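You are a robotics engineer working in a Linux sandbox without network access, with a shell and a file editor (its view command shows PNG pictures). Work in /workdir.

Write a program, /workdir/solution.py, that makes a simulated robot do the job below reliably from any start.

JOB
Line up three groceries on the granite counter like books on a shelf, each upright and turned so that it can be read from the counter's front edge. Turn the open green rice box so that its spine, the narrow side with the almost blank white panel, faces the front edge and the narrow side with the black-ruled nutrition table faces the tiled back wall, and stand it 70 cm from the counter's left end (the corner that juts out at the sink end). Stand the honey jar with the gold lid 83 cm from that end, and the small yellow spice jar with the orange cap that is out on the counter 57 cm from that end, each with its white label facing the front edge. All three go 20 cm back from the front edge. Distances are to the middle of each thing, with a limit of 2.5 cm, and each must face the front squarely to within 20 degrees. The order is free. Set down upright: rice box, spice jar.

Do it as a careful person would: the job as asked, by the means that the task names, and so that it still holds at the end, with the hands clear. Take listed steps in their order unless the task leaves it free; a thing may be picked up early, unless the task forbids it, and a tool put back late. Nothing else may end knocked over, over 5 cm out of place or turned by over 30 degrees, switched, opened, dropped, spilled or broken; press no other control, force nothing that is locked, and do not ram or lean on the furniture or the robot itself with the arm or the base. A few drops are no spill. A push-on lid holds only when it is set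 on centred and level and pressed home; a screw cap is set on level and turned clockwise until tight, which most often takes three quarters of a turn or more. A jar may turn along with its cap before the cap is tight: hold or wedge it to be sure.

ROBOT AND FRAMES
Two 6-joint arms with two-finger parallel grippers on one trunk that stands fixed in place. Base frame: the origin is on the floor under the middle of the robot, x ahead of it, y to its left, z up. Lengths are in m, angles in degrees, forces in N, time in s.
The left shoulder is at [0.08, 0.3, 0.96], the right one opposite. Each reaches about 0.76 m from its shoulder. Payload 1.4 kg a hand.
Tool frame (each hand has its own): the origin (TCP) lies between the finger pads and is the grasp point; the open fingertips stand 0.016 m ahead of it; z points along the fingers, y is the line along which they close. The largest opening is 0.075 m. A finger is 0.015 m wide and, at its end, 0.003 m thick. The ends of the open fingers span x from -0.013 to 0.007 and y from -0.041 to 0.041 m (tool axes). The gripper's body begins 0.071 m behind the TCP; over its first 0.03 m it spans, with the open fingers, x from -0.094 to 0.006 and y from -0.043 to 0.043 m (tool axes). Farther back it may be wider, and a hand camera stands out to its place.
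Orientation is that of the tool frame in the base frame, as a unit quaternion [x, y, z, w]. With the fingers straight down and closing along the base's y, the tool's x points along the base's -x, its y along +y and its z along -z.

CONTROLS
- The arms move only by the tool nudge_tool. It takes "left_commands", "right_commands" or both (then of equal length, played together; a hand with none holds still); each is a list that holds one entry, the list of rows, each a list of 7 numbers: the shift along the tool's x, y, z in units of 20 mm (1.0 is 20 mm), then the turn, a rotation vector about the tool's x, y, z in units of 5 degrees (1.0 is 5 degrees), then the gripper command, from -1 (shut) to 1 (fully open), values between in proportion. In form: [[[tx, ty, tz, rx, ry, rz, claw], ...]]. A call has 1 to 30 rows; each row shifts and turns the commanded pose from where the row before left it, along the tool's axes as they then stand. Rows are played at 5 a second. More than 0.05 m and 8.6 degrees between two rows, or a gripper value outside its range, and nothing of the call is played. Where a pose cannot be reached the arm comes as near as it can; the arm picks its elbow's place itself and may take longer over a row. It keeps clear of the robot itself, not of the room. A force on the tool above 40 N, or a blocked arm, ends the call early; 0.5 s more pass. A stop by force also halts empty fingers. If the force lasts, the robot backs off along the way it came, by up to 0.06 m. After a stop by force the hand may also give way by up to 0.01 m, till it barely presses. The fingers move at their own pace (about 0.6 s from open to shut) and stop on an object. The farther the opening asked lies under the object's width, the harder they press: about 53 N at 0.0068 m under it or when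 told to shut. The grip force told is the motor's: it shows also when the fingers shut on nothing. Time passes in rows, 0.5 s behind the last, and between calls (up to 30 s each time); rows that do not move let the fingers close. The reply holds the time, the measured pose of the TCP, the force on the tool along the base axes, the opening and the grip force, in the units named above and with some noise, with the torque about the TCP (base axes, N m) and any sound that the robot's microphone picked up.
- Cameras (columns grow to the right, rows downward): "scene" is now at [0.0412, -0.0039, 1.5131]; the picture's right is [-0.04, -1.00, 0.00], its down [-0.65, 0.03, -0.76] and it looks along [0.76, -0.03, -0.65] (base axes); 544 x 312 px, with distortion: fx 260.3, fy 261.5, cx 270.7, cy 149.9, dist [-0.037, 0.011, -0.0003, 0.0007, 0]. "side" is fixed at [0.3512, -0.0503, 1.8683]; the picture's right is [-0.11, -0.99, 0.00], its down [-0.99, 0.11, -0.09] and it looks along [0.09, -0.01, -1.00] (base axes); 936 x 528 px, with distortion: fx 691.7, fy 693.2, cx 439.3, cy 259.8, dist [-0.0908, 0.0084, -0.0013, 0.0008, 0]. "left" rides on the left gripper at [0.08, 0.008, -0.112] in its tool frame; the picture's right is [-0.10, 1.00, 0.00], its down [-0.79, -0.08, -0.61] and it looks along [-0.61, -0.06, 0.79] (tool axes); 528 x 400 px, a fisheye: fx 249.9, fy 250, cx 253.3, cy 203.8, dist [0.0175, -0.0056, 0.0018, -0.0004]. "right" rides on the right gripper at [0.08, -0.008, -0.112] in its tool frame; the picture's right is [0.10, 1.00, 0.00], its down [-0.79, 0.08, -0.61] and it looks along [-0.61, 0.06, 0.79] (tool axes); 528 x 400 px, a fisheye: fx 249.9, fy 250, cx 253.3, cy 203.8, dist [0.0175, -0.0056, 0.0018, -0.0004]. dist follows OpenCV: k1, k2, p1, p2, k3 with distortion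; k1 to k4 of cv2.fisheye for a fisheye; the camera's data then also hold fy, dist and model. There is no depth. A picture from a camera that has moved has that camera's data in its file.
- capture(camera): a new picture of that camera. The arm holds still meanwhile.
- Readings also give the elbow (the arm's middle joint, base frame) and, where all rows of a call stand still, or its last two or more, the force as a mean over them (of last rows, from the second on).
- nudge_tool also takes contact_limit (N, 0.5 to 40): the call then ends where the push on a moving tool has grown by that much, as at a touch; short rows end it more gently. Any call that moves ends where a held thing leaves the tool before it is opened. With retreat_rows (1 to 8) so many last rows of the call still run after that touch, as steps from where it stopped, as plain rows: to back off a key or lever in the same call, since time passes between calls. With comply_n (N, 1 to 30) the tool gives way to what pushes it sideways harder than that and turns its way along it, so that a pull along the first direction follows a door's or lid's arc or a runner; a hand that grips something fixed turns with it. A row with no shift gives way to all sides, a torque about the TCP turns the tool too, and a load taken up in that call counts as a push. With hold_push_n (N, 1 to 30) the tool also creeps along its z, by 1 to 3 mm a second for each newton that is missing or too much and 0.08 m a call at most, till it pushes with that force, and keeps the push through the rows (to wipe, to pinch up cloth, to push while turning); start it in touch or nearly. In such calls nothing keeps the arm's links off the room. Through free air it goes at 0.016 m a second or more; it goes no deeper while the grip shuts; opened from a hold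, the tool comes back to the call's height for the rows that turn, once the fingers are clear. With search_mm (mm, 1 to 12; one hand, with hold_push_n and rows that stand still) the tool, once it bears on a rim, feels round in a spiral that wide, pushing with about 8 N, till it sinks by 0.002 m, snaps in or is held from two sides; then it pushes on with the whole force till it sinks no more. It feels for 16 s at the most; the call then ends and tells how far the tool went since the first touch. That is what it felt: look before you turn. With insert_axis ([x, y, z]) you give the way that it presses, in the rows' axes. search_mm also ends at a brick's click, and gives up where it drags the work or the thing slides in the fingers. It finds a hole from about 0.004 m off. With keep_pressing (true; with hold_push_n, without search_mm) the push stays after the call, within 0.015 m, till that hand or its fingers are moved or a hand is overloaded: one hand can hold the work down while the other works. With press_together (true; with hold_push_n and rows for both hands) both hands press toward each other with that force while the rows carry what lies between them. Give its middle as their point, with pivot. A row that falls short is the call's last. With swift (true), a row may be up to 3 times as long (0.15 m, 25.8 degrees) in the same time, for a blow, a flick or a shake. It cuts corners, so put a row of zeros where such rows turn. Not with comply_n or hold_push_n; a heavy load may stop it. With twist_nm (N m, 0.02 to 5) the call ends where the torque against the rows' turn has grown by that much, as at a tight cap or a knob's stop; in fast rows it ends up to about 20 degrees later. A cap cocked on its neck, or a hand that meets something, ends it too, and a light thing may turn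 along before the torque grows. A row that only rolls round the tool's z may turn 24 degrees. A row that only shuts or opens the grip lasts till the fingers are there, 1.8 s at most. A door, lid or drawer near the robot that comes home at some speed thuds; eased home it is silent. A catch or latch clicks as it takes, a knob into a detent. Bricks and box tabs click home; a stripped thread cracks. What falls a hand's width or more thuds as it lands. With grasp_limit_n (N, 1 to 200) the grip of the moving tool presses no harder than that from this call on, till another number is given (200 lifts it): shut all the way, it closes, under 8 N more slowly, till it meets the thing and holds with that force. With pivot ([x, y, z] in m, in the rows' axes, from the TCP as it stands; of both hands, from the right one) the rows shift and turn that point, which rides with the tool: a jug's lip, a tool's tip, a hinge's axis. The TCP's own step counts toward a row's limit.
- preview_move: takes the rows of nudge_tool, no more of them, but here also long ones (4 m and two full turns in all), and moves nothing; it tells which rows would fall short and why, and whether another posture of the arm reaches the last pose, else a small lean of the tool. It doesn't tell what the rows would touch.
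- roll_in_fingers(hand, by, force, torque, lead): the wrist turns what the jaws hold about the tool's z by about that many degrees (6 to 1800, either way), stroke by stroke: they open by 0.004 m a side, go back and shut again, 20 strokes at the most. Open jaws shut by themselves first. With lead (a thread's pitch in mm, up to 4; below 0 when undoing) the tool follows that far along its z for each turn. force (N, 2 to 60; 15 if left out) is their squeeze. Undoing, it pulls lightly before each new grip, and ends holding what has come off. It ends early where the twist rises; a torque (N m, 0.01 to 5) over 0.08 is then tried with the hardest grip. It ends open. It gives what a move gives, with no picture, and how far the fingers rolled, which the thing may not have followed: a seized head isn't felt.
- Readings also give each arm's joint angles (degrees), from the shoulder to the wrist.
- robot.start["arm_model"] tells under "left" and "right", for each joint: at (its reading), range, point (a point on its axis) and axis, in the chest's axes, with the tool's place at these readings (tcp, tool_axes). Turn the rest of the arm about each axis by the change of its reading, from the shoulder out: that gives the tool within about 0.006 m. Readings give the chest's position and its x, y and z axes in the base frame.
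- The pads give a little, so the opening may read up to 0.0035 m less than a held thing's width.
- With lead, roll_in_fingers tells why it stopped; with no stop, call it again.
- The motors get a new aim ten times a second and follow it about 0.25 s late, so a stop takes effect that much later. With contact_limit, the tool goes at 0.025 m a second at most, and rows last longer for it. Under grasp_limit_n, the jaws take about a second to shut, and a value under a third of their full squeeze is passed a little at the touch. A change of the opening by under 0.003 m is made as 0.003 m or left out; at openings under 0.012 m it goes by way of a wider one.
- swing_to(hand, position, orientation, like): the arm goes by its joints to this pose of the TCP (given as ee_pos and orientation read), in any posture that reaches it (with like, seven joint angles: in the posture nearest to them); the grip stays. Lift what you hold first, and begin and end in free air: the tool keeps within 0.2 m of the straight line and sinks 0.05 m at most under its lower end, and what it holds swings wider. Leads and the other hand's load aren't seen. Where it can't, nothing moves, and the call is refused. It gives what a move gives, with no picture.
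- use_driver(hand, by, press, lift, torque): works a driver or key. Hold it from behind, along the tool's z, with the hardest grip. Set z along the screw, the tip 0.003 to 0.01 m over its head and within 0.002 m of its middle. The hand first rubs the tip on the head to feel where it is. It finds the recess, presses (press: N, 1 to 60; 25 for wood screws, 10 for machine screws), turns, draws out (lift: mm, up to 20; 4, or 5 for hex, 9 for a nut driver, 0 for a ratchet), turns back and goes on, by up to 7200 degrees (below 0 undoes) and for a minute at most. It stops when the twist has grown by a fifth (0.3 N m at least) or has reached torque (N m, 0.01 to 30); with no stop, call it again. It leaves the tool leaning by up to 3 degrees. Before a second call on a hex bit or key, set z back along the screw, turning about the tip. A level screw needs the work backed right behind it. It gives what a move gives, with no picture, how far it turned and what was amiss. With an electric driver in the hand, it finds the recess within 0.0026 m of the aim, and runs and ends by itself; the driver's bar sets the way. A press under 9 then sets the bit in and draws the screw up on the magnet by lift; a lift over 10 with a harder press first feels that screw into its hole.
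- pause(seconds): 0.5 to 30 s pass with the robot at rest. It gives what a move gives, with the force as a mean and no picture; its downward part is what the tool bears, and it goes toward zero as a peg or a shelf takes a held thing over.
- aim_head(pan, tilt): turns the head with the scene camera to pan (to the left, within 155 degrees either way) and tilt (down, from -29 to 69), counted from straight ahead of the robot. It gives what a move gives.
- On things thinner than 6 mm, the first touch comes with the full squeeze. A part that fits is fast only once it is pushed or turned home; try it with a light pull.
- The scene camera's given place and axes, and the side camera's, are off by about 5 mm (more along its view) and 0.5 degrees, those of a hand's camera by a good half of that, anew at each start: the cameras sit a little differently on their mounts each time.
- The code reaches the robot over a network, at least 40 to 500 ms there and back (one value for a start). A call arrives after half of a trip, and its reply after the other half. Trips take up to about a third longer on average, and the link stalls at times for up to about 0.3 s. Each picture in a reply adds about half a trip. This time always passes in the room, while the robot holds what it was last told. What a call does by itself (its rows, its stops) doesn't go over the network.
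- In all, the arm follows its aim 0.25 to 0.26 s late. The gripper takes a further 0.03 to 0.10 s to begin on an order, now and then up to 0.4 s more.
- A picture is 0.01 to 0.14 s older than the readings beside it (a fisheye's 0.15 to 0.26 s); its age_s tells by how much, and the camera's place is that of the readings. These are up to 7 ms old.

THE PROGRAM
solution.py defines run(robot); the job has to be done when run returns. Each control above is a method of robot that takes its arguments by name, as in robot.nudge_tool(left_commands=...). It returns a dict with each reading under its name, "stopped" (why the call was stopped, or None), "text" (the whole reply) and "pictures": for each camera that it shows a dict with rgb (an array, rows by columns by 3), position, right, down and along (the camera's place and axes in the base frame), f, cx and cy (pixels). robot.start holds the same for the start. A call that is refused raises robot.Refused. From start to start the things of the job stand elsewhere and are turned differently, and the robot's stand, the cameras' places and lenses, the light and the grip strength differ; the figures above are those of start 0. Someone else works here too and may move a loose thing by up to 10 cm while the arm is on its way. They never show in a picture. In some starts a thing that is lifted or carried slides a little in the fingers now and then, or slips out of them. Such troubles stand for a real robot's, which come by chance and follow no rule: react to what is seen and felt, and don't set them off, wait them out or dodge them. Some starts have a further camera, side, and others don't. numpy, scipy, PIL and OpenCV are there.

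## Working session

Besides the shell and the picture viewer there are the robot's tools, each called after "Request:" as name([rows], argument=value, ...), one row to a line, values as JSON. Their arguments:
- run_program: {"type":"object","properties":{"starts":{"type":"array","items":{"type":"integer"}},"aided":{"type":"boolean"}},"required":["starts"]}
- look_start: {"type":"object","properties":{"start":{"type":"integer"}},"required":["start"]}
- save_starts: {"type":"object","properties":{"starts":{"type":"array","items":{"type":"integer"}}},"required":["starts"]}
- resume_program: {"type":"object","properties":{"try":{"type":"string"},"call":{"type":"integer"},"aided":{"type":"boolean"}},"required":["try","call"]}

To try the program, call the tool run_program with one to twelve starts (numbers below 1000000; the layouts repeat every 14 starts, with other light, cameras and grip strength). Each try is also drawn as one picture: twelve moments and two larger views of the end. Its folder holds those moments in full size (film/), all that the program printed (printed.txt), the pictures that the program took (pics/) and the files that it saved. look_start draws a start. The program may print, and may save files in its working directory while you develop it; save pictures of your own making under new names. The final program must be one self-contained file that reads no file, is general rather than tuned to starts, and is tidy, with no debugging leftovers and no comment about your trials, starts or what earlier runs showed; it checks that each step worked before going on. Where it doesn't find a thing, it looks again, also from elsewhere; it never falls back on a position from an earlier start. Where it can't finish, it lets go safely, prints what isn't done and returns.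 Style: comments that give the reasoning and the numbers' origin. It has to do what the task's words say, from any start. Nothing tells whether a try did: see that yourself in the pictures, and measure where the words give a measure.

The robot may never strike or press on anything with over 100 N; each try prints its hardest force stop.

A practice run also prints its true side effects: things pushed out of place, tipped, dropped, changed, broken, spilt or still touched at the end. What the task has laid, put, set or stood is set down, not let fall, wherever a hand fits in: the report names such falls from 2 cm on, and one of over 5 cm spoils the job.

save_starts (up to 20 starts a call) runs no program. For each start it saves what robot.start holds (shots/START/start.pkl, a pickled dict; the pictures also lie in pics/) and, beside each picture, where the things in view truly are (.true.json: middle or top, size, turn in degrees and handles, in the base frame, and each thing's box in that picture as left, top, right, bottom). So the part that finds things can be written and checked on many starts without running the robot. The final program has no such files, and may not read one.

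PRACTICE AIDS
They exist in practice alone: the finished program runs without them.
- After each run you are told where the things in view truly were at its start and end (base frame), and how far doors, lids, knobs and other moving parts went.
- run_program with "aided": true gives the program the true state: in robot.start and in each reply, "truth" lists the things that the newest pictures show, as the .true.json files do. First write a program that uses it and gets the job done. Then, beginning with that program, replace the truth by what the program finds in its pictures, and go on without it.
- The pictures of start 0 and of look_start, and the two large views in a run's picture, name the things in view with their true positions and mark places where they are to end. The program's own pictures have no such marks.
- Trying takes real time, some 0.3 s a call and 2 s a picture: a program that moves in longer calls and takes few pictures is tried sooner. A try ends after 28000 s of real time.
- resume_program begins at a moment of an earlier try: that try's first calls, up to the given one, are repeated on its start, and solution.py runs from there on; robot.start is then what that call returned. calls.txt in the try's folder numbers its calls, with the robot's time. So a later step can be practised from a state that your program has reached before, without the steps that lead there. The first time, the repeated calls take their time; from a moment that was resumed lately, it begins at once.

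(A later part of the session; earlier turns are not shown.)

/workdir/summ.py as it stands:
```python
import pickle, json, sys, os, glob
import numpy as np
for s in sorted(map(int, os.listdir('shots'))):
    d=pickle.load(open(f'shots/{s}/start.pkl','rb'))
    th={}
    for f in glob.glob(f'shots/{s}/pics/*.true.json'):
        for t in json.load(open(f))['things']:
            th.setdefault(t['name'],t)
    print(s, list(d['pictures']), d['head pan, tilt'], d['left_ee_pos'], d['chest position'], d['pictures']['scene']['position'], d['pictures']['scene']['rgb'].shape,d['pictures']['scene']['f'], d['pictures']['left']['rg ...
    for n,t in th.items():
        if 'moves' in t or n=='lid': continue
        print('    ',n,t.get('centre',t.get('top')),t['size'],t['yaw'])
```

View /workdir/pics/m0.png

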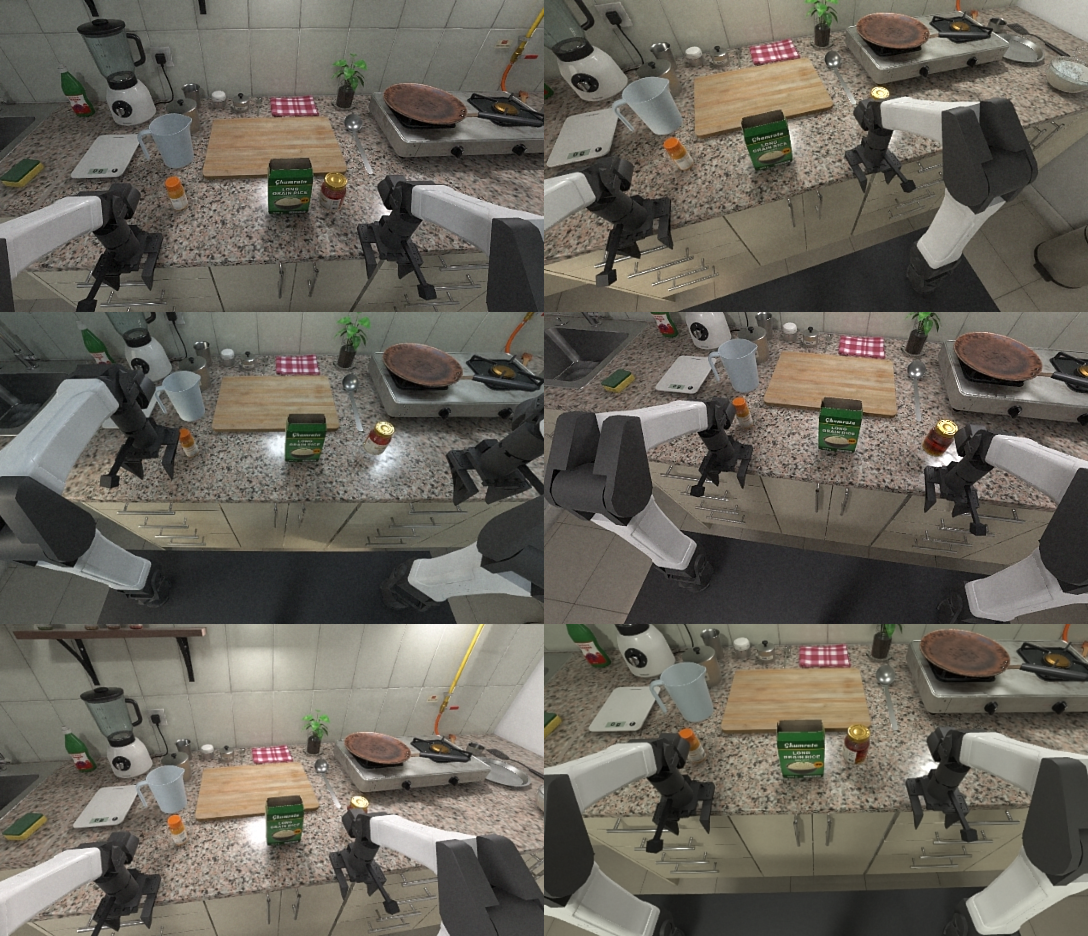

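View /workdir/pics/m1.png

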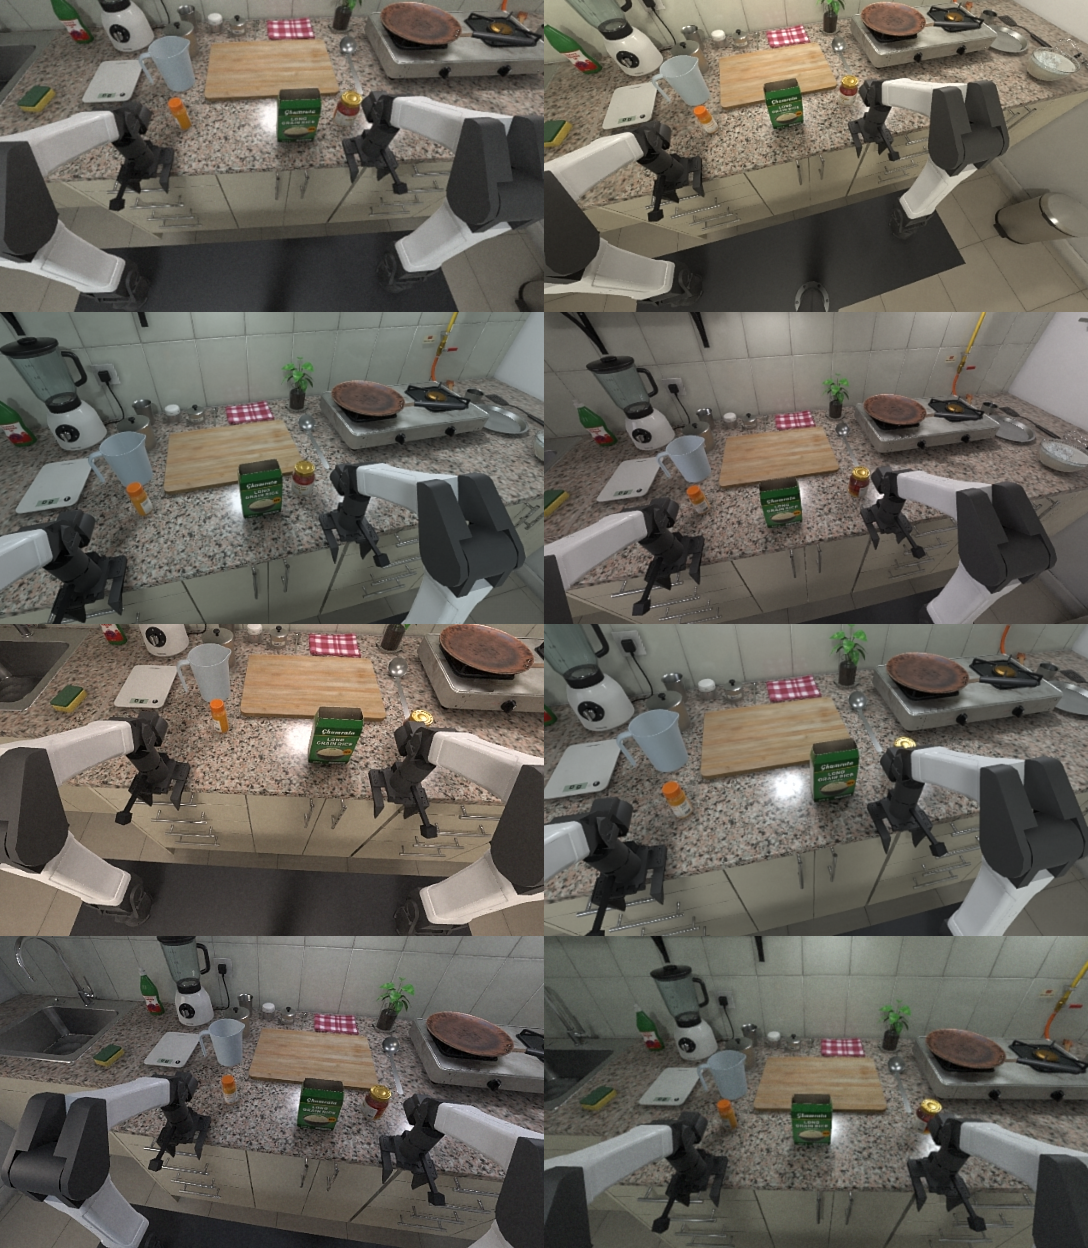

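```bash
mkdir -p /workdir/dev; cd /workdir; mv summ.py dev/; cat > dev/kin.py <<'EOF'
import numpy as np
from scipy.spatial.transform import Rotation as Rot
def unit(v):
    v=np.asarray(v,float); return v/np.linalg.norm(v)
class Kin:
    def __init__(s, start, side):
        m=start['arm_model'][side]
        C=np.array(start['chest axes'],float).T; c=np.array(start['chest position'],float)
        s.at=np.array(m['at'],float); s.rng=np.array(m['range'],float)
        s.pt=np.array(m['point'])@C.T+c; s.ax=np.array(m['axis'])@C.T
        s.tcp=C@np.array(m['tcp'])+c; s.R0=Rot.from_matrix(C@np.array(m['tool_axes']).T).as_matrix()
        s.side=side
    def fk(s,q):
        R=np.eye(3); t=np.zeros(3); pts=[];axs=[]
        for i in range(7):
            pts.append(R@s.pt[i]+t); axs.append(R@s.ax[i])
            if i==2: continue
            Ri=Rot.from_rotvec(unit(s.ax[i])*np.radians(q[i]-s.at[i])).as_matrix()
            t=t+R@(s.pt[i]-Ri@s.pt[i]); R=R@Ri
        return R@s.tcp+t, R@s.R0, np.array(pts), np.array(axs)
    def ik(s,p,R,q0=None,it=60):
        q=np.array(s.at if q0 is None else q0,float)
        for _ in range(it):
            pp,RR,pts,axs=s.fk(q)
            e=np.r_[p-pp,0.2*Rot.from_matrix(R@RR.T).as_rotvec()]
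            if np.linalg.norm(e)<1e-4: break
            J=np.vstack([np.cross(axs,pp-pts).T,0.2*axs.T])
            dq=np.degrees(J.T@np.linalg.solve(J@J.T+1e-4*np.eye(6),e))
            dq*=min(1,20/np.abs(dq).max())
            q=np.clip(q+dq,s.rng[:,0],s.rng[:,1])
        return q,np.linalg.norm(e)
def tool(az,tilt):
    return (Rot.from_euler('z',az,degrees=True)*Rot.from_euler('y',-tilt,degrees=True)).as_matrix()@np.diag([-1.,1,-1])
EOF
cat > dev/reach.py <<'EOF'
import pickle,sys
sys.path.insert(0,'dev')
from kin import *
d=pickle.load(open('shots/0/start.pkl','rb'))
K={s:Kin(d,s) for s in('left','right')}
np.set_printoptions(precision=4,suppress=True,linewidth=200)
for s in K:
  for q in ([0,0,0,0,0,90,0],[0,0,0,90,0,90,0]):
    p,R,pts,axs=K[s].fk(q); print(p,R.T.ravel()); print(pts.ravel()); print(axs.ravel())
def show(side,p):
    print(side,p)
    print('      '+''.join(f'{a:<4d}' for a in range(-150,151,20)))
    for tilt in (0,10,20,30,40,50,60,70):
        row=''
        for az in range(-150,151,10):
            q,e=K[side].ik(np.array(p),tool(az,tilt),it=30)
            row+=' #' if e<1e-3 else ' .'
        print(f'{tilt:3d}  '+row)
show('left',[0.55,0.09,0.97]); show('left',[0.52,0.22,0.97]); show('left',[0.44,0.25,0.97]);
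show('left',[0.48,-0.08,1.04]);show('right',[0.48,-0.08,1.04]);show('left',[0.55,-0.04,1.04]);show('right',[0.55,-0.04,1.04])
EOF
time python3 dev/reach.py
```

```text
[0.0638 0.3    1.7093] [ 1.      0.     -0.0002 -0.      1.     -0.0001  0.0002  0.0001  1.    ]
[ 0.0598  0.3     0.9191  0.0798  0.2999  0.96    0.0798  0.2999  0.96    0.0798  0.3     1.224   0.0198  0.3     1.4689 -0.0197  0.3     1.543   0.0198  0.3     1.5782]
[ 0.      0.     -1.      0.      1.      0.      0.      0.      0.      0.      1.     -0.      0.      1.     -0.     -1.      0.      0.0002 -0.0002 -0.     -1.    ]
[0.5651 0.3    1.24  ] [-0.0002  0.     -1.     -0.0001  1.      0.      1.      0.0001 -0.0002]
[0.0598 0.3    0.9191 0.0798 0.2999 0.96   0.0798 0.2999 0.96   0.0798 0.3    1.224  0.3248 0.3    1.284  0.3988 0.3    1.3235 0.4341 0.3    1.284 ]
[ 0.      0.     -1.      0.      1.      0.      0.      0.      0.      0.      1.     -0.      0.      1.     -0.      0.0002 -0.      1.     -1.     -0.      0.0002]
[ 0.0638 -0.3     1.7093] [ 1.      0.0001  0.     -0.0001  1.      0.     -0.     -0.      1.    ]
[ 0.0598 -0.3     0.9191  0.0798 -0.3     0.96    0.0798 -0.3     0.96    0.0798 -0.3     1.224   0.0198 -0.3     1.469  -0.0197 -0.3001  1.543   0.0198 -0.3     1.5783]
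[ 0.  0.  1. -0.  1.  0.  0.  0.  0. -0.  1. -0. -0.  1. -0.  1.  0.  0. -0. -0.  1.]
[ 0.5651 -0.3     1.24  ] [ 0.  0. -1. -0.  1.  0.  1.  0.  0.]
[ 0.0598 -0.3     0.9191  0.0798 -0.3     0.96    0.0798 -0.3     0.96    0.0798 -0.3     1.224   0.3248 -0.3     1.284   0.3988 -0.3     1.3235  0.4341 -0.3     1.284 ]
[ 0.  0.  1. -0.  1.  0.  0.  0.  0. -0.  1. -0. -0.  1.  0.  0.  0. -1.  1.  0.  0.]
left [0.55, 0.09, 0.97]
      -150-130-110-90 -70 -50 -30 -10 10  30  50  70  90  110 130 150 
  0   . . . . . . . . . . . . . . . . . . . . . . . . . . . . . . .
 10   . . . . . . . . . . . . . . . . . . . . . . . . . . . . . . .
 20   . . . . . . . . . . . . . . . . . . . . . . . . . . . . . . .
 30   . . . . . . . . . # # # # # # # # # . . . . . . . . . . . . .
 40   . . . . . . . # # # # # # # # # # # # . . . . . . . . . . . .
 50   . . . . . . # # # # # # # # # # # # # # . . . . . . . . . . .
 60   . . . . . . # # # # # # # # # # # # # # . . . . . . . . . . .
 70   . . . . . . # # # # # # # # # # # # # # . . . . . . . . . . .
left [0.52, 0.22, 0.97]
      -150-130-110-90 -70 -50 -30 -10 10  30  50  70  90  110 130 150 
  0   . . . . . . . . . . . . . . . . . . . . . . . . . . . . . . .
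 10   . . . . . . . . . . . . . . . . . . . . . . . . . . . . . . .
 20   . . . . . . . # # # # # # # # # # # # # # # . . . . . . . . .
 30   . . . . . . . # # # # # # # # # # # # # # # . . . . . . . . .
 40   . . . . . . . # # # # # # # # # # # # # # # . . . . . . . . .
 50   . . . . . . . # # # # # # # # # # # # # # # . . . . . . . . .
 60   . . . . . . . # # # # # # # # # # # # # # # . . . . . . . . .
 70   . . . . . . . # # # # # # # # # # # # # # # . . . . . . . . .
left [0.44, 0.25, 0.97]
      -150-130-110-90 -70 -50 -30 -10 10  30  50  70  90  110 130 150 
  0   . . # # # # # # # # # # # # # # # # # # # # # # # # # . . . .
 10   . . . # # # # # # # # # # # # # # # # # # # # # # # # . . . .
 20   . . . . # # # # # # # # # # # # # # # # # # # # # . . . . . .
 30   . . . . . # # # # # # # # # # # # # # # # # # # . . . . . . .
 40   . . . . . . # # # # # # # # # # # # # # # # # # . . . . . . .
 50   . . . . . . # # # # # # # # # # # # # # # # # . . . . . . . .
 60   . . . . . . . # # # # # # # # # # # # # # # # . . . . . . . .
 70   . . . . . . . # # # # # # # # # # # # # # # . . . . . . . . .
left [0.48, -0.08, 1.04]
      -150-130-110-90 -70 -50 -30 -10 10  30  50  70  90  110 130 150 
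  0   . . . . . . . . . . . . . . . . . . . . . . . . . . . . . . .
 10   . . . . . . . . . . . . . . . . . . . . . . . . . . . . . . .
 20   . . . . . . . . . . . . . . . . . . . . . . . . . . . . . . .
 30   . . . . . . . . . . . . . . . . . . . . . . . . . . . . . . .
 40   . . . . . . . . . . # # . . . . . . . . . . . . . . . . . . .
 50   . . . . . . . # # # # # # # # # . . . . . . . . . . . . . . .
 60   . . . . . . # # # # # # # # # # # . . . . . . . . . . . . . .
 70   . . . . . # # # # # # # # # # # # # . . . . . . . . . . . . .
right [0.48, -0.08, 1.04]
      -150-130-110-90 -70 -50 -30 -10 10  30  50  70  90  110 130 150 
  0   . . . . . . . . . . . . . . . . . . . . . . . . . . . . . . .
 10   . . . . . . . . . . . . . . . . . . . . . . . . . . . . . . .
 20   . . . . . . . . . . . . . . . . . . . . . . . . . . . . . . .
 30   . . . . . . . . . . . . . # # # # # # # # # # . . . . . . . .
 40   . . . . . . . . . . . . # # # # # # # # # # # # # . . . . . .
 50   . . . . . . . . . . . # # # # # # # # # # # # # # . . . . . .
 60   . . . . . . . . . . . # # # # # # # # # # # # # # . . . . . .
 70   . . . . . . . . . . . # # # # # # # # # # # # # # . . . . . .
left [0.55, -0.04, 1.04]
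      -150-130-110-90 -70 -50 -30 -10 10  30  50  70  90  110 130 150 
  0   . . . . . . . . . . . . . . . . . . . . . . . . . . . . . . .
 10   . . . . . . . . . . . . . . . . . . . . . . . . . . . . . . .
 20   . . . . . . . . . . . . . . . . . . . . . . . . . . . . . . .
 30   . . . . . . . . . . . . . . . . . . . . . . . . . . . . . . .
 40   . . . . . . . . . . . . . . . . . . . . . . . . . . . . . . .
 50   . . . . . . . . . # # # # # # . . . . . . . . . . . . . . . .
 60   . . . . . . . # # # # # # # # # # . . . . . . . . . . . . . .
 70   . . . . . . # # # # # # # # # # # # . . . . . . . . . . . . .
right [0.55, -0.04, 1.04]
      -150-130-110-90 -70 -50 -30 -10 10  30  50  70  90  110 130 150 
  0   . . . . . . . . . . . . . . . . . . . . . . . . . . . . . . .
 10   . . . . . . . . . . . . . . . . . . . . . . . . . . . . . . .
 20   . . . . . . . . . . . . . . . . . . . . . . . . . . . . . . .
 30   . . . . . . . . . . . . . . . . . . . . . . . . . . . . . . .
 40   . . . . . . . . . . . . . . . . # # # # # . . . . . . . . . .
 50   . . . . . . . . . . . . . # # # # # # # # # # . . . . . . . .
 60   . . . . . . . . . . . . # # # # # # # # # # # # . . . . . . .
 70   . . . . . . . . . . . . # # # # # # # # # # # # # . . . . . .
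real	0m7.488s
user	0m7.602s
sys	0m0.028s
```

```bash
cd /workdir; cat > dev/head.py <<'EOF'
import pickle
def qR(q): return Rot.from_quat(q).as_matrix()
def rows_to(p0,R0,p1,R1,claw,step=0.035,ang=7):
    rv=Rot.from_matrix(R0.T@R1).as_rotvec()
    n=max(1,int(np.ceil(max(np.linalg.norm(p1-p0)/step,np.degrees(np.linalg.norm(rv))/ang))))
    rows=[];R=R0
    for i in range(n):
        rows.append(list(R.T@(p1-p0)/n/0.02)+list(np.degrees(rv)/n/5)+[claw])
        R=R@Rot.from_rotvec(rv/n).as_matrix()
    return [[float(x) for x in r] for r in rows]
EOF
cat dev/kin.py dev/head.py > solution.py; cat >> solution.py <<'EOF'
def run(robot):
    np.set_printoptions(precision=4,suppress=True,linewidth=200)
    st={'r':robot.start}
    print([k for k in dir(robot) if not k.startswith('_')])
    def pose(s): return np.array(st['r'][s+'_ee_pos']),qR(st['r'][s+'_orientation'])
    def go(s,p,R,claw=1):
        p=np.array(p,float)
        p0,R0=pose(s)
        r=robot.nudge_tool(**{s+'_commands':[rows_to(p0,R0,p,R,claw)]})
        st['r']=r
        p1,R1=pose(s)
        print('GO',s,p,'err',p1-p,np.degrees(Rot.from_matrix(R1@R.T).as_rotvec()),r['stopped'],list(r['pictures']),r['time_s'],r[s+'_ft_force'],r[s+'_joint angles'])
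        return r
    r=go('left',[0.29,0.3,1.05],tool(0,0)); print(r['text']); print(r.keys())
    for i in range(3):
        r=robot.nudge_tool(left_commands=[[[0,0,0,0,0,0,1]]]); st['r']=r; print('zero',r['left_ee_pos'],r['time_s'])
    for i in range(4):
        r=robot.nudge_tool(left_commands=[[[0,0,-0.1,0,0,0,1]]]); st['r']=r; print('2mm up',r['left_ee_pos'],r['time_s'])
    go('right',[0.29,-0.3,1.05],tool(0,0))
    print(robot.preview_move(left_commands=[[[0,20,0,0,0,0,1]]])['text'])
    go('left',[0.12,0.55,1.05],tool(75,0))
    go('right',[0.12,-0.55,1.05],tool(-75,0))
    for pan,tilt in ((0,50),(30,50),(55,45),(-35,48)):
        r=robot.aim_head(pan=pan,tilt=tilt); print(list(r['pictures']))
        r=robot.capture(camera='scene'); print(r['text'])
    r=robot.aim_head(pan=0,tilt=50)
    go('left',[0.3,0.3,1.05],tool(0,10))
    go('right',[0.3,-0.3,1.05],tool(0,10))
    T={t['name']:t for t in r.get('truth',robot.start['truth'])} if 0 else {t['name']:t for t in robot.start['truth']}
    for s,n in(('left','spice jar'),('right','honey jar')):
        c=np.array(T[n]['centre'])
        R=tool(0,45)
        go(s,c+[0,0,0.03]-0.12*R[:,2],R); robot.capture(camera=s)
        go(s,c+[0,0,0.03]-0.06*R[:,2],R); robot.capture(camera=s)
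    robot.capture(camera='scene')
    go('left',[0.45,0.12,1.1],tool(-70,50)); robot.capture(camera='left')
    go('right',[0.45,-0.28,1.1],tool(70,50)); robot.capture(camera='right')
    robot.capture(camera='scene');robot.capture(camera='side')
EOF
```

```text
(no output)
```

Request:
run_program(starts=[0], aided=true)

```text
start 0: the program ran to its end; ended at 39 s after 38 calls; force stops 0; side effects: none; picture: runs/002_start0/film.png
truly, at the start (base frame, m): long grain rice box middle [0.502, -0.081, 0.985], turned -90.0 degrees; counter front strip top [0.48, -0.35, 0.9], turned -90.0 degrees; honey jar middle [0.513, -0.208, 0.948], turned -163.0 degrees; spice jar middle [0.521, 0.228, 0.95], turned 4.0 degrees; lid middle [0.513, -0.208, 0.992], turned -163.0 degrees; lid middle [0.521, 0.228, 0.994], turned 4.0 degrees; top left drawer unit drawer middle [0.593, 0.39, 0.78], slid to 0.0 (shut 0.0, open 0.475); kitchen scale tare button middle [0.654, 0.465, 0.919], slid to -0.0 (shut 0.0, open 0.002); second left drawer unit drawer middle [0.593, 0.39, 0.636], slid to 0.0 (shut 0.0, open 0.475); right pan cupboard door middle [0.394, -0.221, 0.511], turned to 0.0 degrees (shut 0.0, open 108.0); water jug middle [0.72, 0.29, 0.972], turned 110.0 degrees; top right drawer unit drawer middle [0.593, -0.6, 0.78], slid to 0.0 (shut 0.0, open 0.475)
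truly, at the end (base frame, m): long grain rice box middle [0.502, -0.081, 0.985], turned -90.0 degrees; counter front strip top [0.48, -0.35, 0.9], turned -90.0 degrees; honey jar middle [0.513, -0.208, 0.948], turned -163.0 degrees; spice jar middle [0.521, 0.228, 0.95], turned 4.0 degrees; lid middle [0.513, -0.208, 0.992], turned -163.0 degrees; lid middle [0.521, 0.228, 0.994], turned 4.0 degrees; water jug middle [0.72, 0.29, 0.972], turned 110.0 degrees; steel ladle middle [0.768, -0.371, 0.916], turned -2.0 degrees; bamboo board middle [0.778, -0.054, 0.909], turned -90.0 degrees; kitchen scale tare button middle [0.654, 0.465, 0.919], slid to -0.0 (shut 0.0, open 0.002); top left drawer unit drawer middle [0.593, 0.39, 0.78], slid to 0.0 (shut 0.0, open 0.475)
truly, parts that move: top left drawer unit drawer slides from 0 (shut) to 475 (open) mm: 0 at the start, 0 to 0 on the way, 0 at the end; kitchen scale tare button slides from 0 (shut) to 2 (open) mm: -0 at the start, -0 to -0 on the way, -0 at the end; second left drawer unit drawer slides from 0 (shut) to 475 (open) mm: 0 at the start, 0 to 0 on the way, 0 at the end; right pan cupboard door turns from 0 (shut) to 108 (open) degrees: 0 at the start, 0 to 0 on the way, 0 at the end; top right drawer unit drawer slides from 0 (shut) to 475 (open) mm: 0 at the start, 0 to 0 on the way, 0 at the end
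tation', 'right_ft_force', 'right_ft_torque', 'right_grip_width', 'right_grasp_force', 'right_joint angles', 'right_elbow', "left joints allow a turn about the tool's z of", 'chest position', 'chest axes', 'head pan, tilt', 'truth', 'pictures'])
zero [0.2926, 0.2999, 1.0313] 2.6
zero [0.2926, 0.2999, 1.0314] 3.5
zero [0.2926, 0.2999, 1.0314] 4.4
2mm up [0.2927, 0.2999, 1.0314] 5.3
2mm up [0.2922, 0.2999, 1.0321] 6.2
2mm up [0.2922, 0.2999, 1.0321] 7.1
2mm up [0.292, 0.3002, 1.0331] 8.0
GO right [ 0.29 -0.3   1.05] err [-0.0012 -0.0009 -0.0186] [0.     0.4584 0.1146] None [] 9.7 [-0.6, -0.6, -2.2] [-0.2, 1.5, 0.0, 91.4, 87.5, 90.0, -0.3]
left hand would fall short: row 1 (row 1: joint 4 at its end (1 is at the shoulder); short by 0.279 m and 0.0 degrees; no clear posture reaches the last pose from here; it does with the tool turned by [30.0, 0.0, 0.0] degrees about the base axes)
GO left [0.12 0.55 1.05] err [ 0.1531 -0.2198 -0.0138] [  0.4879  -0.2373 -66.5098] None [] 11.1 [2.5, -1.1, 2.2] [-8.0, -2.1, 0.0, 93.6, 87.9, 90.2, 0.5]
GO right [ 0.12 -0.55  1.05] err [ 0.1478  0.2114 -0.0152] [-0.6332 -0.4281 64.0913] None [] 12.2 [5.0, -0.3, 2.7] [-10.6, -3.1, 0.0, 95.0, 87.5, 90.1, 0.4]
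[]
taken
[]
taken
[]
taken
[]
taken
GO left [0.3  0.3  1.05] err [-0.0047  0.0017 -0.0043] [-0.3082  1.0532  0.8932] None [] 22.9 [0.5, -0.9, -1.4] [-0.7, -4.7, 0.0, 93.1, 82.7, 89.7, 0.3]
GO right [ 0.3  -0.3   1.05] err [-0.0043 -0.0009 -0.0041] [ 0.4124  1.1674 -0.7691] None [] 24.2 [-2.2, 0.3, -3.9] [-0.6, -4.6, 0.0, 92.9, 82.9, 89.6, 0.2]
GO left [0.4361 0.228  1.0649] err [ 0.0002 -0.0002  0.012 ] [-0.0802 -1.4122 -0.4054] None [] 26.1 [-2.6, 2.4, 0.1] [14.0, -5.3, 0.0, 97.1, 42.7, 99.8, 9.6]
GO left [0.4786 0.228  1.0224] err [ 0.0003 -0.0024 -0.0001] [ 0.1059 -0.2838  0.0438] None [] 27.7 [-4.0, 0.3, -0.2] [12.7, 3.4, 0.0, 100.4, 31.6, 99.1, 9.0]
GO right [ 0.4281 -0.208   1.0629] err [0.0005 0.0005 0.0092] [-0.1572 -1.1564  0.679 ] None [] 29.9 [1.4, -0.8, 3.1] [18.2, -5.7, 0.0, 98.3, 42.5, 102.6, 12.2]
GO right [ 0.4706 -0.208   1.0204] err [0.0011 0.0002 0.0022] [ 0.1572 -0.6451 -0.6788] None [] 31.4 [0.6, 1.2, 3.1] [16.0, 2.6, 0.0, 101.3, 31.5, 101.7, 11.9]
GO left [0.45 0.12 1.1 ] err [ 0.0009  0.0041 -0.0049] [0.2507 0.2467 0.6623] None [] 35.1 [-8.0, 1.8, -6.1] [13.2, 14.8, 0.0, 69.7, 62.2, 50.6, -43.9]
GO right [ 0.45 -0.28  1.1 ] err [ 0.0015  0.003  -0.0069] [-0.5976  1.0433 -2.0574] None [] 38.3 [-4.5, 3.2, -4.5] [-10.7, 21.5, 0.0, 58.6, 87.9, 42.0, -72.9]
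```

```bash
cd /workdir; head -c 3500 runs/002_start0/printed.txt; ls runs/002_start0 runs/002_start0/pics; cat runs/002_start0/calls.txt | head -20
```

```text
['Refused', 'start']
GO left [0.29 0.3  1.05] err [ 0.0024 -0.0002 -0.0187] [-0.2292  0.4584 -0.3438] None [] 1.6 [1.2, 0.1, 0.7] [0.0, 2.3, 0.0, 90.7, 87.5, 89.8, -0.4]
time_s: 1.6
left_ee_pos: [0.2924, 0.2998, 1.0313]
left_orientation: [0.003, 1.0, -0.002, -0.004]
left_ft_force: [1.2, 0.1, 0.7]
left_ft_torque: [-0.02, -0.07, 0.06]
left_grip_width: 0.075
left_grasp_force: 0.0
left_joint angles: [0.0, 2.3, 0.0, 90.7, 87.5, 89.8, -0.4]
left_elbow: [0.09, 0.3, 1.224]
left hand out of reach, approached as far as the arm can: row 5 (row 5: joint 4 at its end (1 is at the shoulder); short by 0.018 m and 0.0 degrees)
right_ee_pos: [0.3062, -0.3012, 0.8846]
right_orientation: [-0.001, 1.0, 0.0, 0.002]
right_ft_force: [1.2, -0.6, 0.0]
right_ft_torque: [0.01, -0.01, 0.02]
right_grip_width: 0.075
right_grasp_force: 0.0
right_joint angles: [-0.2, 7.9, 0.0, 118.4, 53.5, 90.0, -0.3]
right_elbow: [0.1161, -0.3001, 1.222]
left joints allow a turn about the tool's z of: [90.0, -90.0]
chest position: [-0.0002, 0.0, 0.96]
chest axes: [[1.0, 0.0, 0.0], [0.0, 1.0, 0.0], [0.0, 0.0, 1.0]]
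head pan, tilt: [-2.6, 40.6]
dict_keys(['stopped', 'text', 'time_s', 'left_ee_pos', 'left_orientation', 'left_ft_force', 'left_ft_torque', 'left_grip_width', 'left_grasp_force', 'left_joint angles', 'left_elbow', 'left hand out of reach, approached as far as the arm can', 'right_ee_pos', 'right_orientation', 'right_ft_force', 'right_ft_torque', 'right_grip_width', 'right_grasp_force', 'right_joint angles', 'right_elbow', "left joints allow a turn about the tool's z of", 'chest position', 'chest axes', 'head pan, tilt', 'truth', 'pictures'])
zero [0.2926, 0.2999, 1.0313] 2.6
zero [0.2926, 0.2999, 1.0314] 3.5
zero [0.2926, 0.2999, 1.0314] 4.4
2mm up [0.2927, 0.2999, 1.0314] 5.3
2mm up [0.2922, 0.2999, 1.0321] 6.2
2mm up [0.2922, 0.2999, 1.0321] 7.1
2mm up [0.292, 0.3002, 1.0331] 8.0
GO right [ 0.29 -0.3   1.05] err [-0.0012 -0.0009 -0.0186] [0.     0.4584 0.1146] None [] 9.7 [-0.6, -0.6, -2.2] [-0.2, 1.5, 0.0, 91.4, 87.5, 90.0, -0.3]
left hand would fall short: row 1 (row 1: joint 4 at its end (1 is at the shoulder); short by 0.279 m and 0.0 degrees; no clear posture reaches the last pose from here; it does with the tool turned by [30.0, 0.0, 0.0] degrees about the base axes)
GO left [0.12 0.55 1.05] err [ 0.1531 -0.2198 -0.0138] [  0.4879  -0.2373 -66.5098] None [] 11.1 [2.5, -1.1, 2.2] [-8.0, -2.1, 0.0, 93.6, 87.9, 90.2, 0.5]
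GO right [ 0.12 -0.55  1.05] err [ 0.1478  0.2114 -0.0152] [-0.6332 -0.4281 64.0913] None [] 12.2 [5.0, -0.3, 2.7] [-10.6, -3.1, 0.0, 95.0, 87.5, 90.1, 0.4]
[]
taken
[]
taken
[]
taken
[]
taken
GO left [0.3  0.3  1.05] err [-0.0047  0.0017 -0.0043] [-0.3082  1.0532  0.8932] None [] 22.9 [0.5, -0.9, -1.4] [-0.7, -4.7, 0.0, 93.1, 82.7, 89.7, 0.3]
GO right [ 0.3  -0.3   1.05] err [-0.0043 -0.0009 -0.0041] [ 0.4124  1.1674 -0.7691] None [] 24.2 [-2.2, 0.3, -3.9] [-0.6, -4.6, 0.0, 92.9, 82.9, 89.6, 0.2]
GO left [0.4361 0.228  1.0649] err [ 0.0002 -0.0002  0.012 ] [-0.0802 -1.4122 -0.4054] None [] 26.1 [-2.6, 2.4, 0.1] [14.0, -5.3, 0.0, 97.1, 42.7, 99.8, 9.6]
GO left [0.4786 0.228  1.0224] err [ 0.0003 -0.0024 -0.0001] [ 0.1059 -0.2838  0.0438] None [] 27.7 [-4.0, 0.3, -0.2] [12.7, 3.4, 0.0, 100.4, 31.6, 99.1, 9.0]
GO right [ 0.4281 -0.208   1.0629] err [0.0005 0.0005 0.0092] [-0.1572 -1.1564  0.679 ] None [] 29.9 [1.4, -0.8, 3.1] [18.2, -5.7, 0.0, 98.3, 42.5, 102.6, 12.2]
GO right [ 0.4706 -0.208   1.0204] err [0.0011 0.0002 0.0022] [ 0.1572 -0.6451 -0.6788]runs/002_start0:
calls.txt
film
film.png
pics
printed.txt
solution.py

runs/002_start0/pics:
000_left.json
000_left.png
000_right.json
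000_right.png
000_scene.json
000_scene.png
000_side.json
000_side.png
016_scene.json
016_scene.png
018_scene.json
018_scene.png
020_scene.json
020_scene.png
022_scene.json
022_scene.png
028_left.json
028_left.png
030_left.json
030_left.png
032_right.json
032_right.png
035_right.json
035_right.png
036_scene.json
036_scene.png
038_left.json
038_left.png
041_right.json
041_right.png
042_scene.json
042_scene.png
043_side.json
043_side.png
1 1.6 s nudge_tool
2 2.6 s nudge_tool
3 3.5 s nudge_tool
4 4.4 s nudge_tool
5 5.3 s nudge_tool
6 6.2 s nudge_tool
7 7.1 s nudge_tool
8 8.0 s nudge_tool
9 9.7 s nudge_tool
10 9.9 s preview_move
11 11.1 s nudge_tool
12 12.2 s nudge_tool
13 13.5 s aim_head
14 13.7 s capture
15 15.4 s aim_head
16 15.6 s capture
17 17.2 s aim_head
18 17.5 s capture
19 19.8 s aim_head
20 20.0 s capture
```

View /workdir/runs/002_start0/film.png

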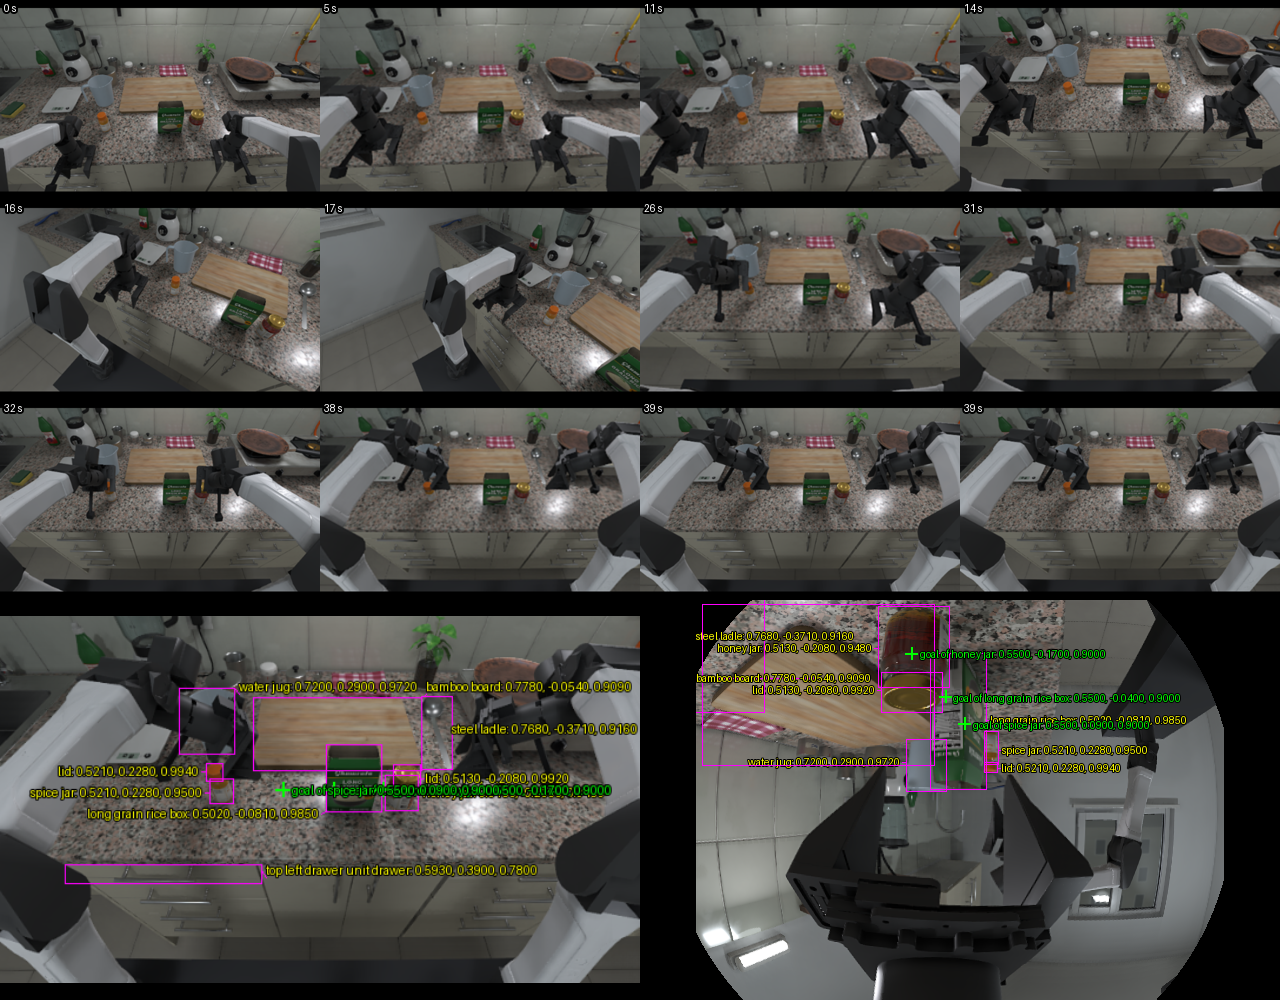

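```bash
cd /workdir; cat > dev/mont.py <<'EOF'
import sys
from PIL import Image, ImageDraw
# usage: mont.py out cols scale files...
out,cols,sc=sys.argv[1],int(sys.argv[2]),float(sys.argv[3])
ims=[]
for f in sys.argv[4:]:
    i=Image.open(f).convert('RGB')
    if f.endswith(('_left.png','_right.png')): i=i.rotate(180)
    i=i.resize((int(i.width*sc),int(i.height*sc)),Image.LANCZOS)
    ImageDraw.Draw(i).text((2,2),f.replace('runs/','').replace('/pics',''),fill=(255,255,0))
    ims.append(i)
W=max(i.width for i in ims);H=max(i.height for i in ims)
M=Image.new('RGB',(W*cols,H*((len(ims)+cols-1)//cols)))
for k,i in enumerate(ims): M.paste(i,((k%cols)*W,(k//cols)*H))
M.save(out)
EOF
P=runs/002_start0/pics; python3 dev/mont.py pics/a.png 2 1.2 $P/028_left.png $P/030_left.png $P/032_right.png $P/035_right.png $P/038_left.png $P/041_right.png; python3 dev/mont.py pics/b.png 1 2 $P/018_scene.png $P/020_scene.png
```

```text
(no output)
```

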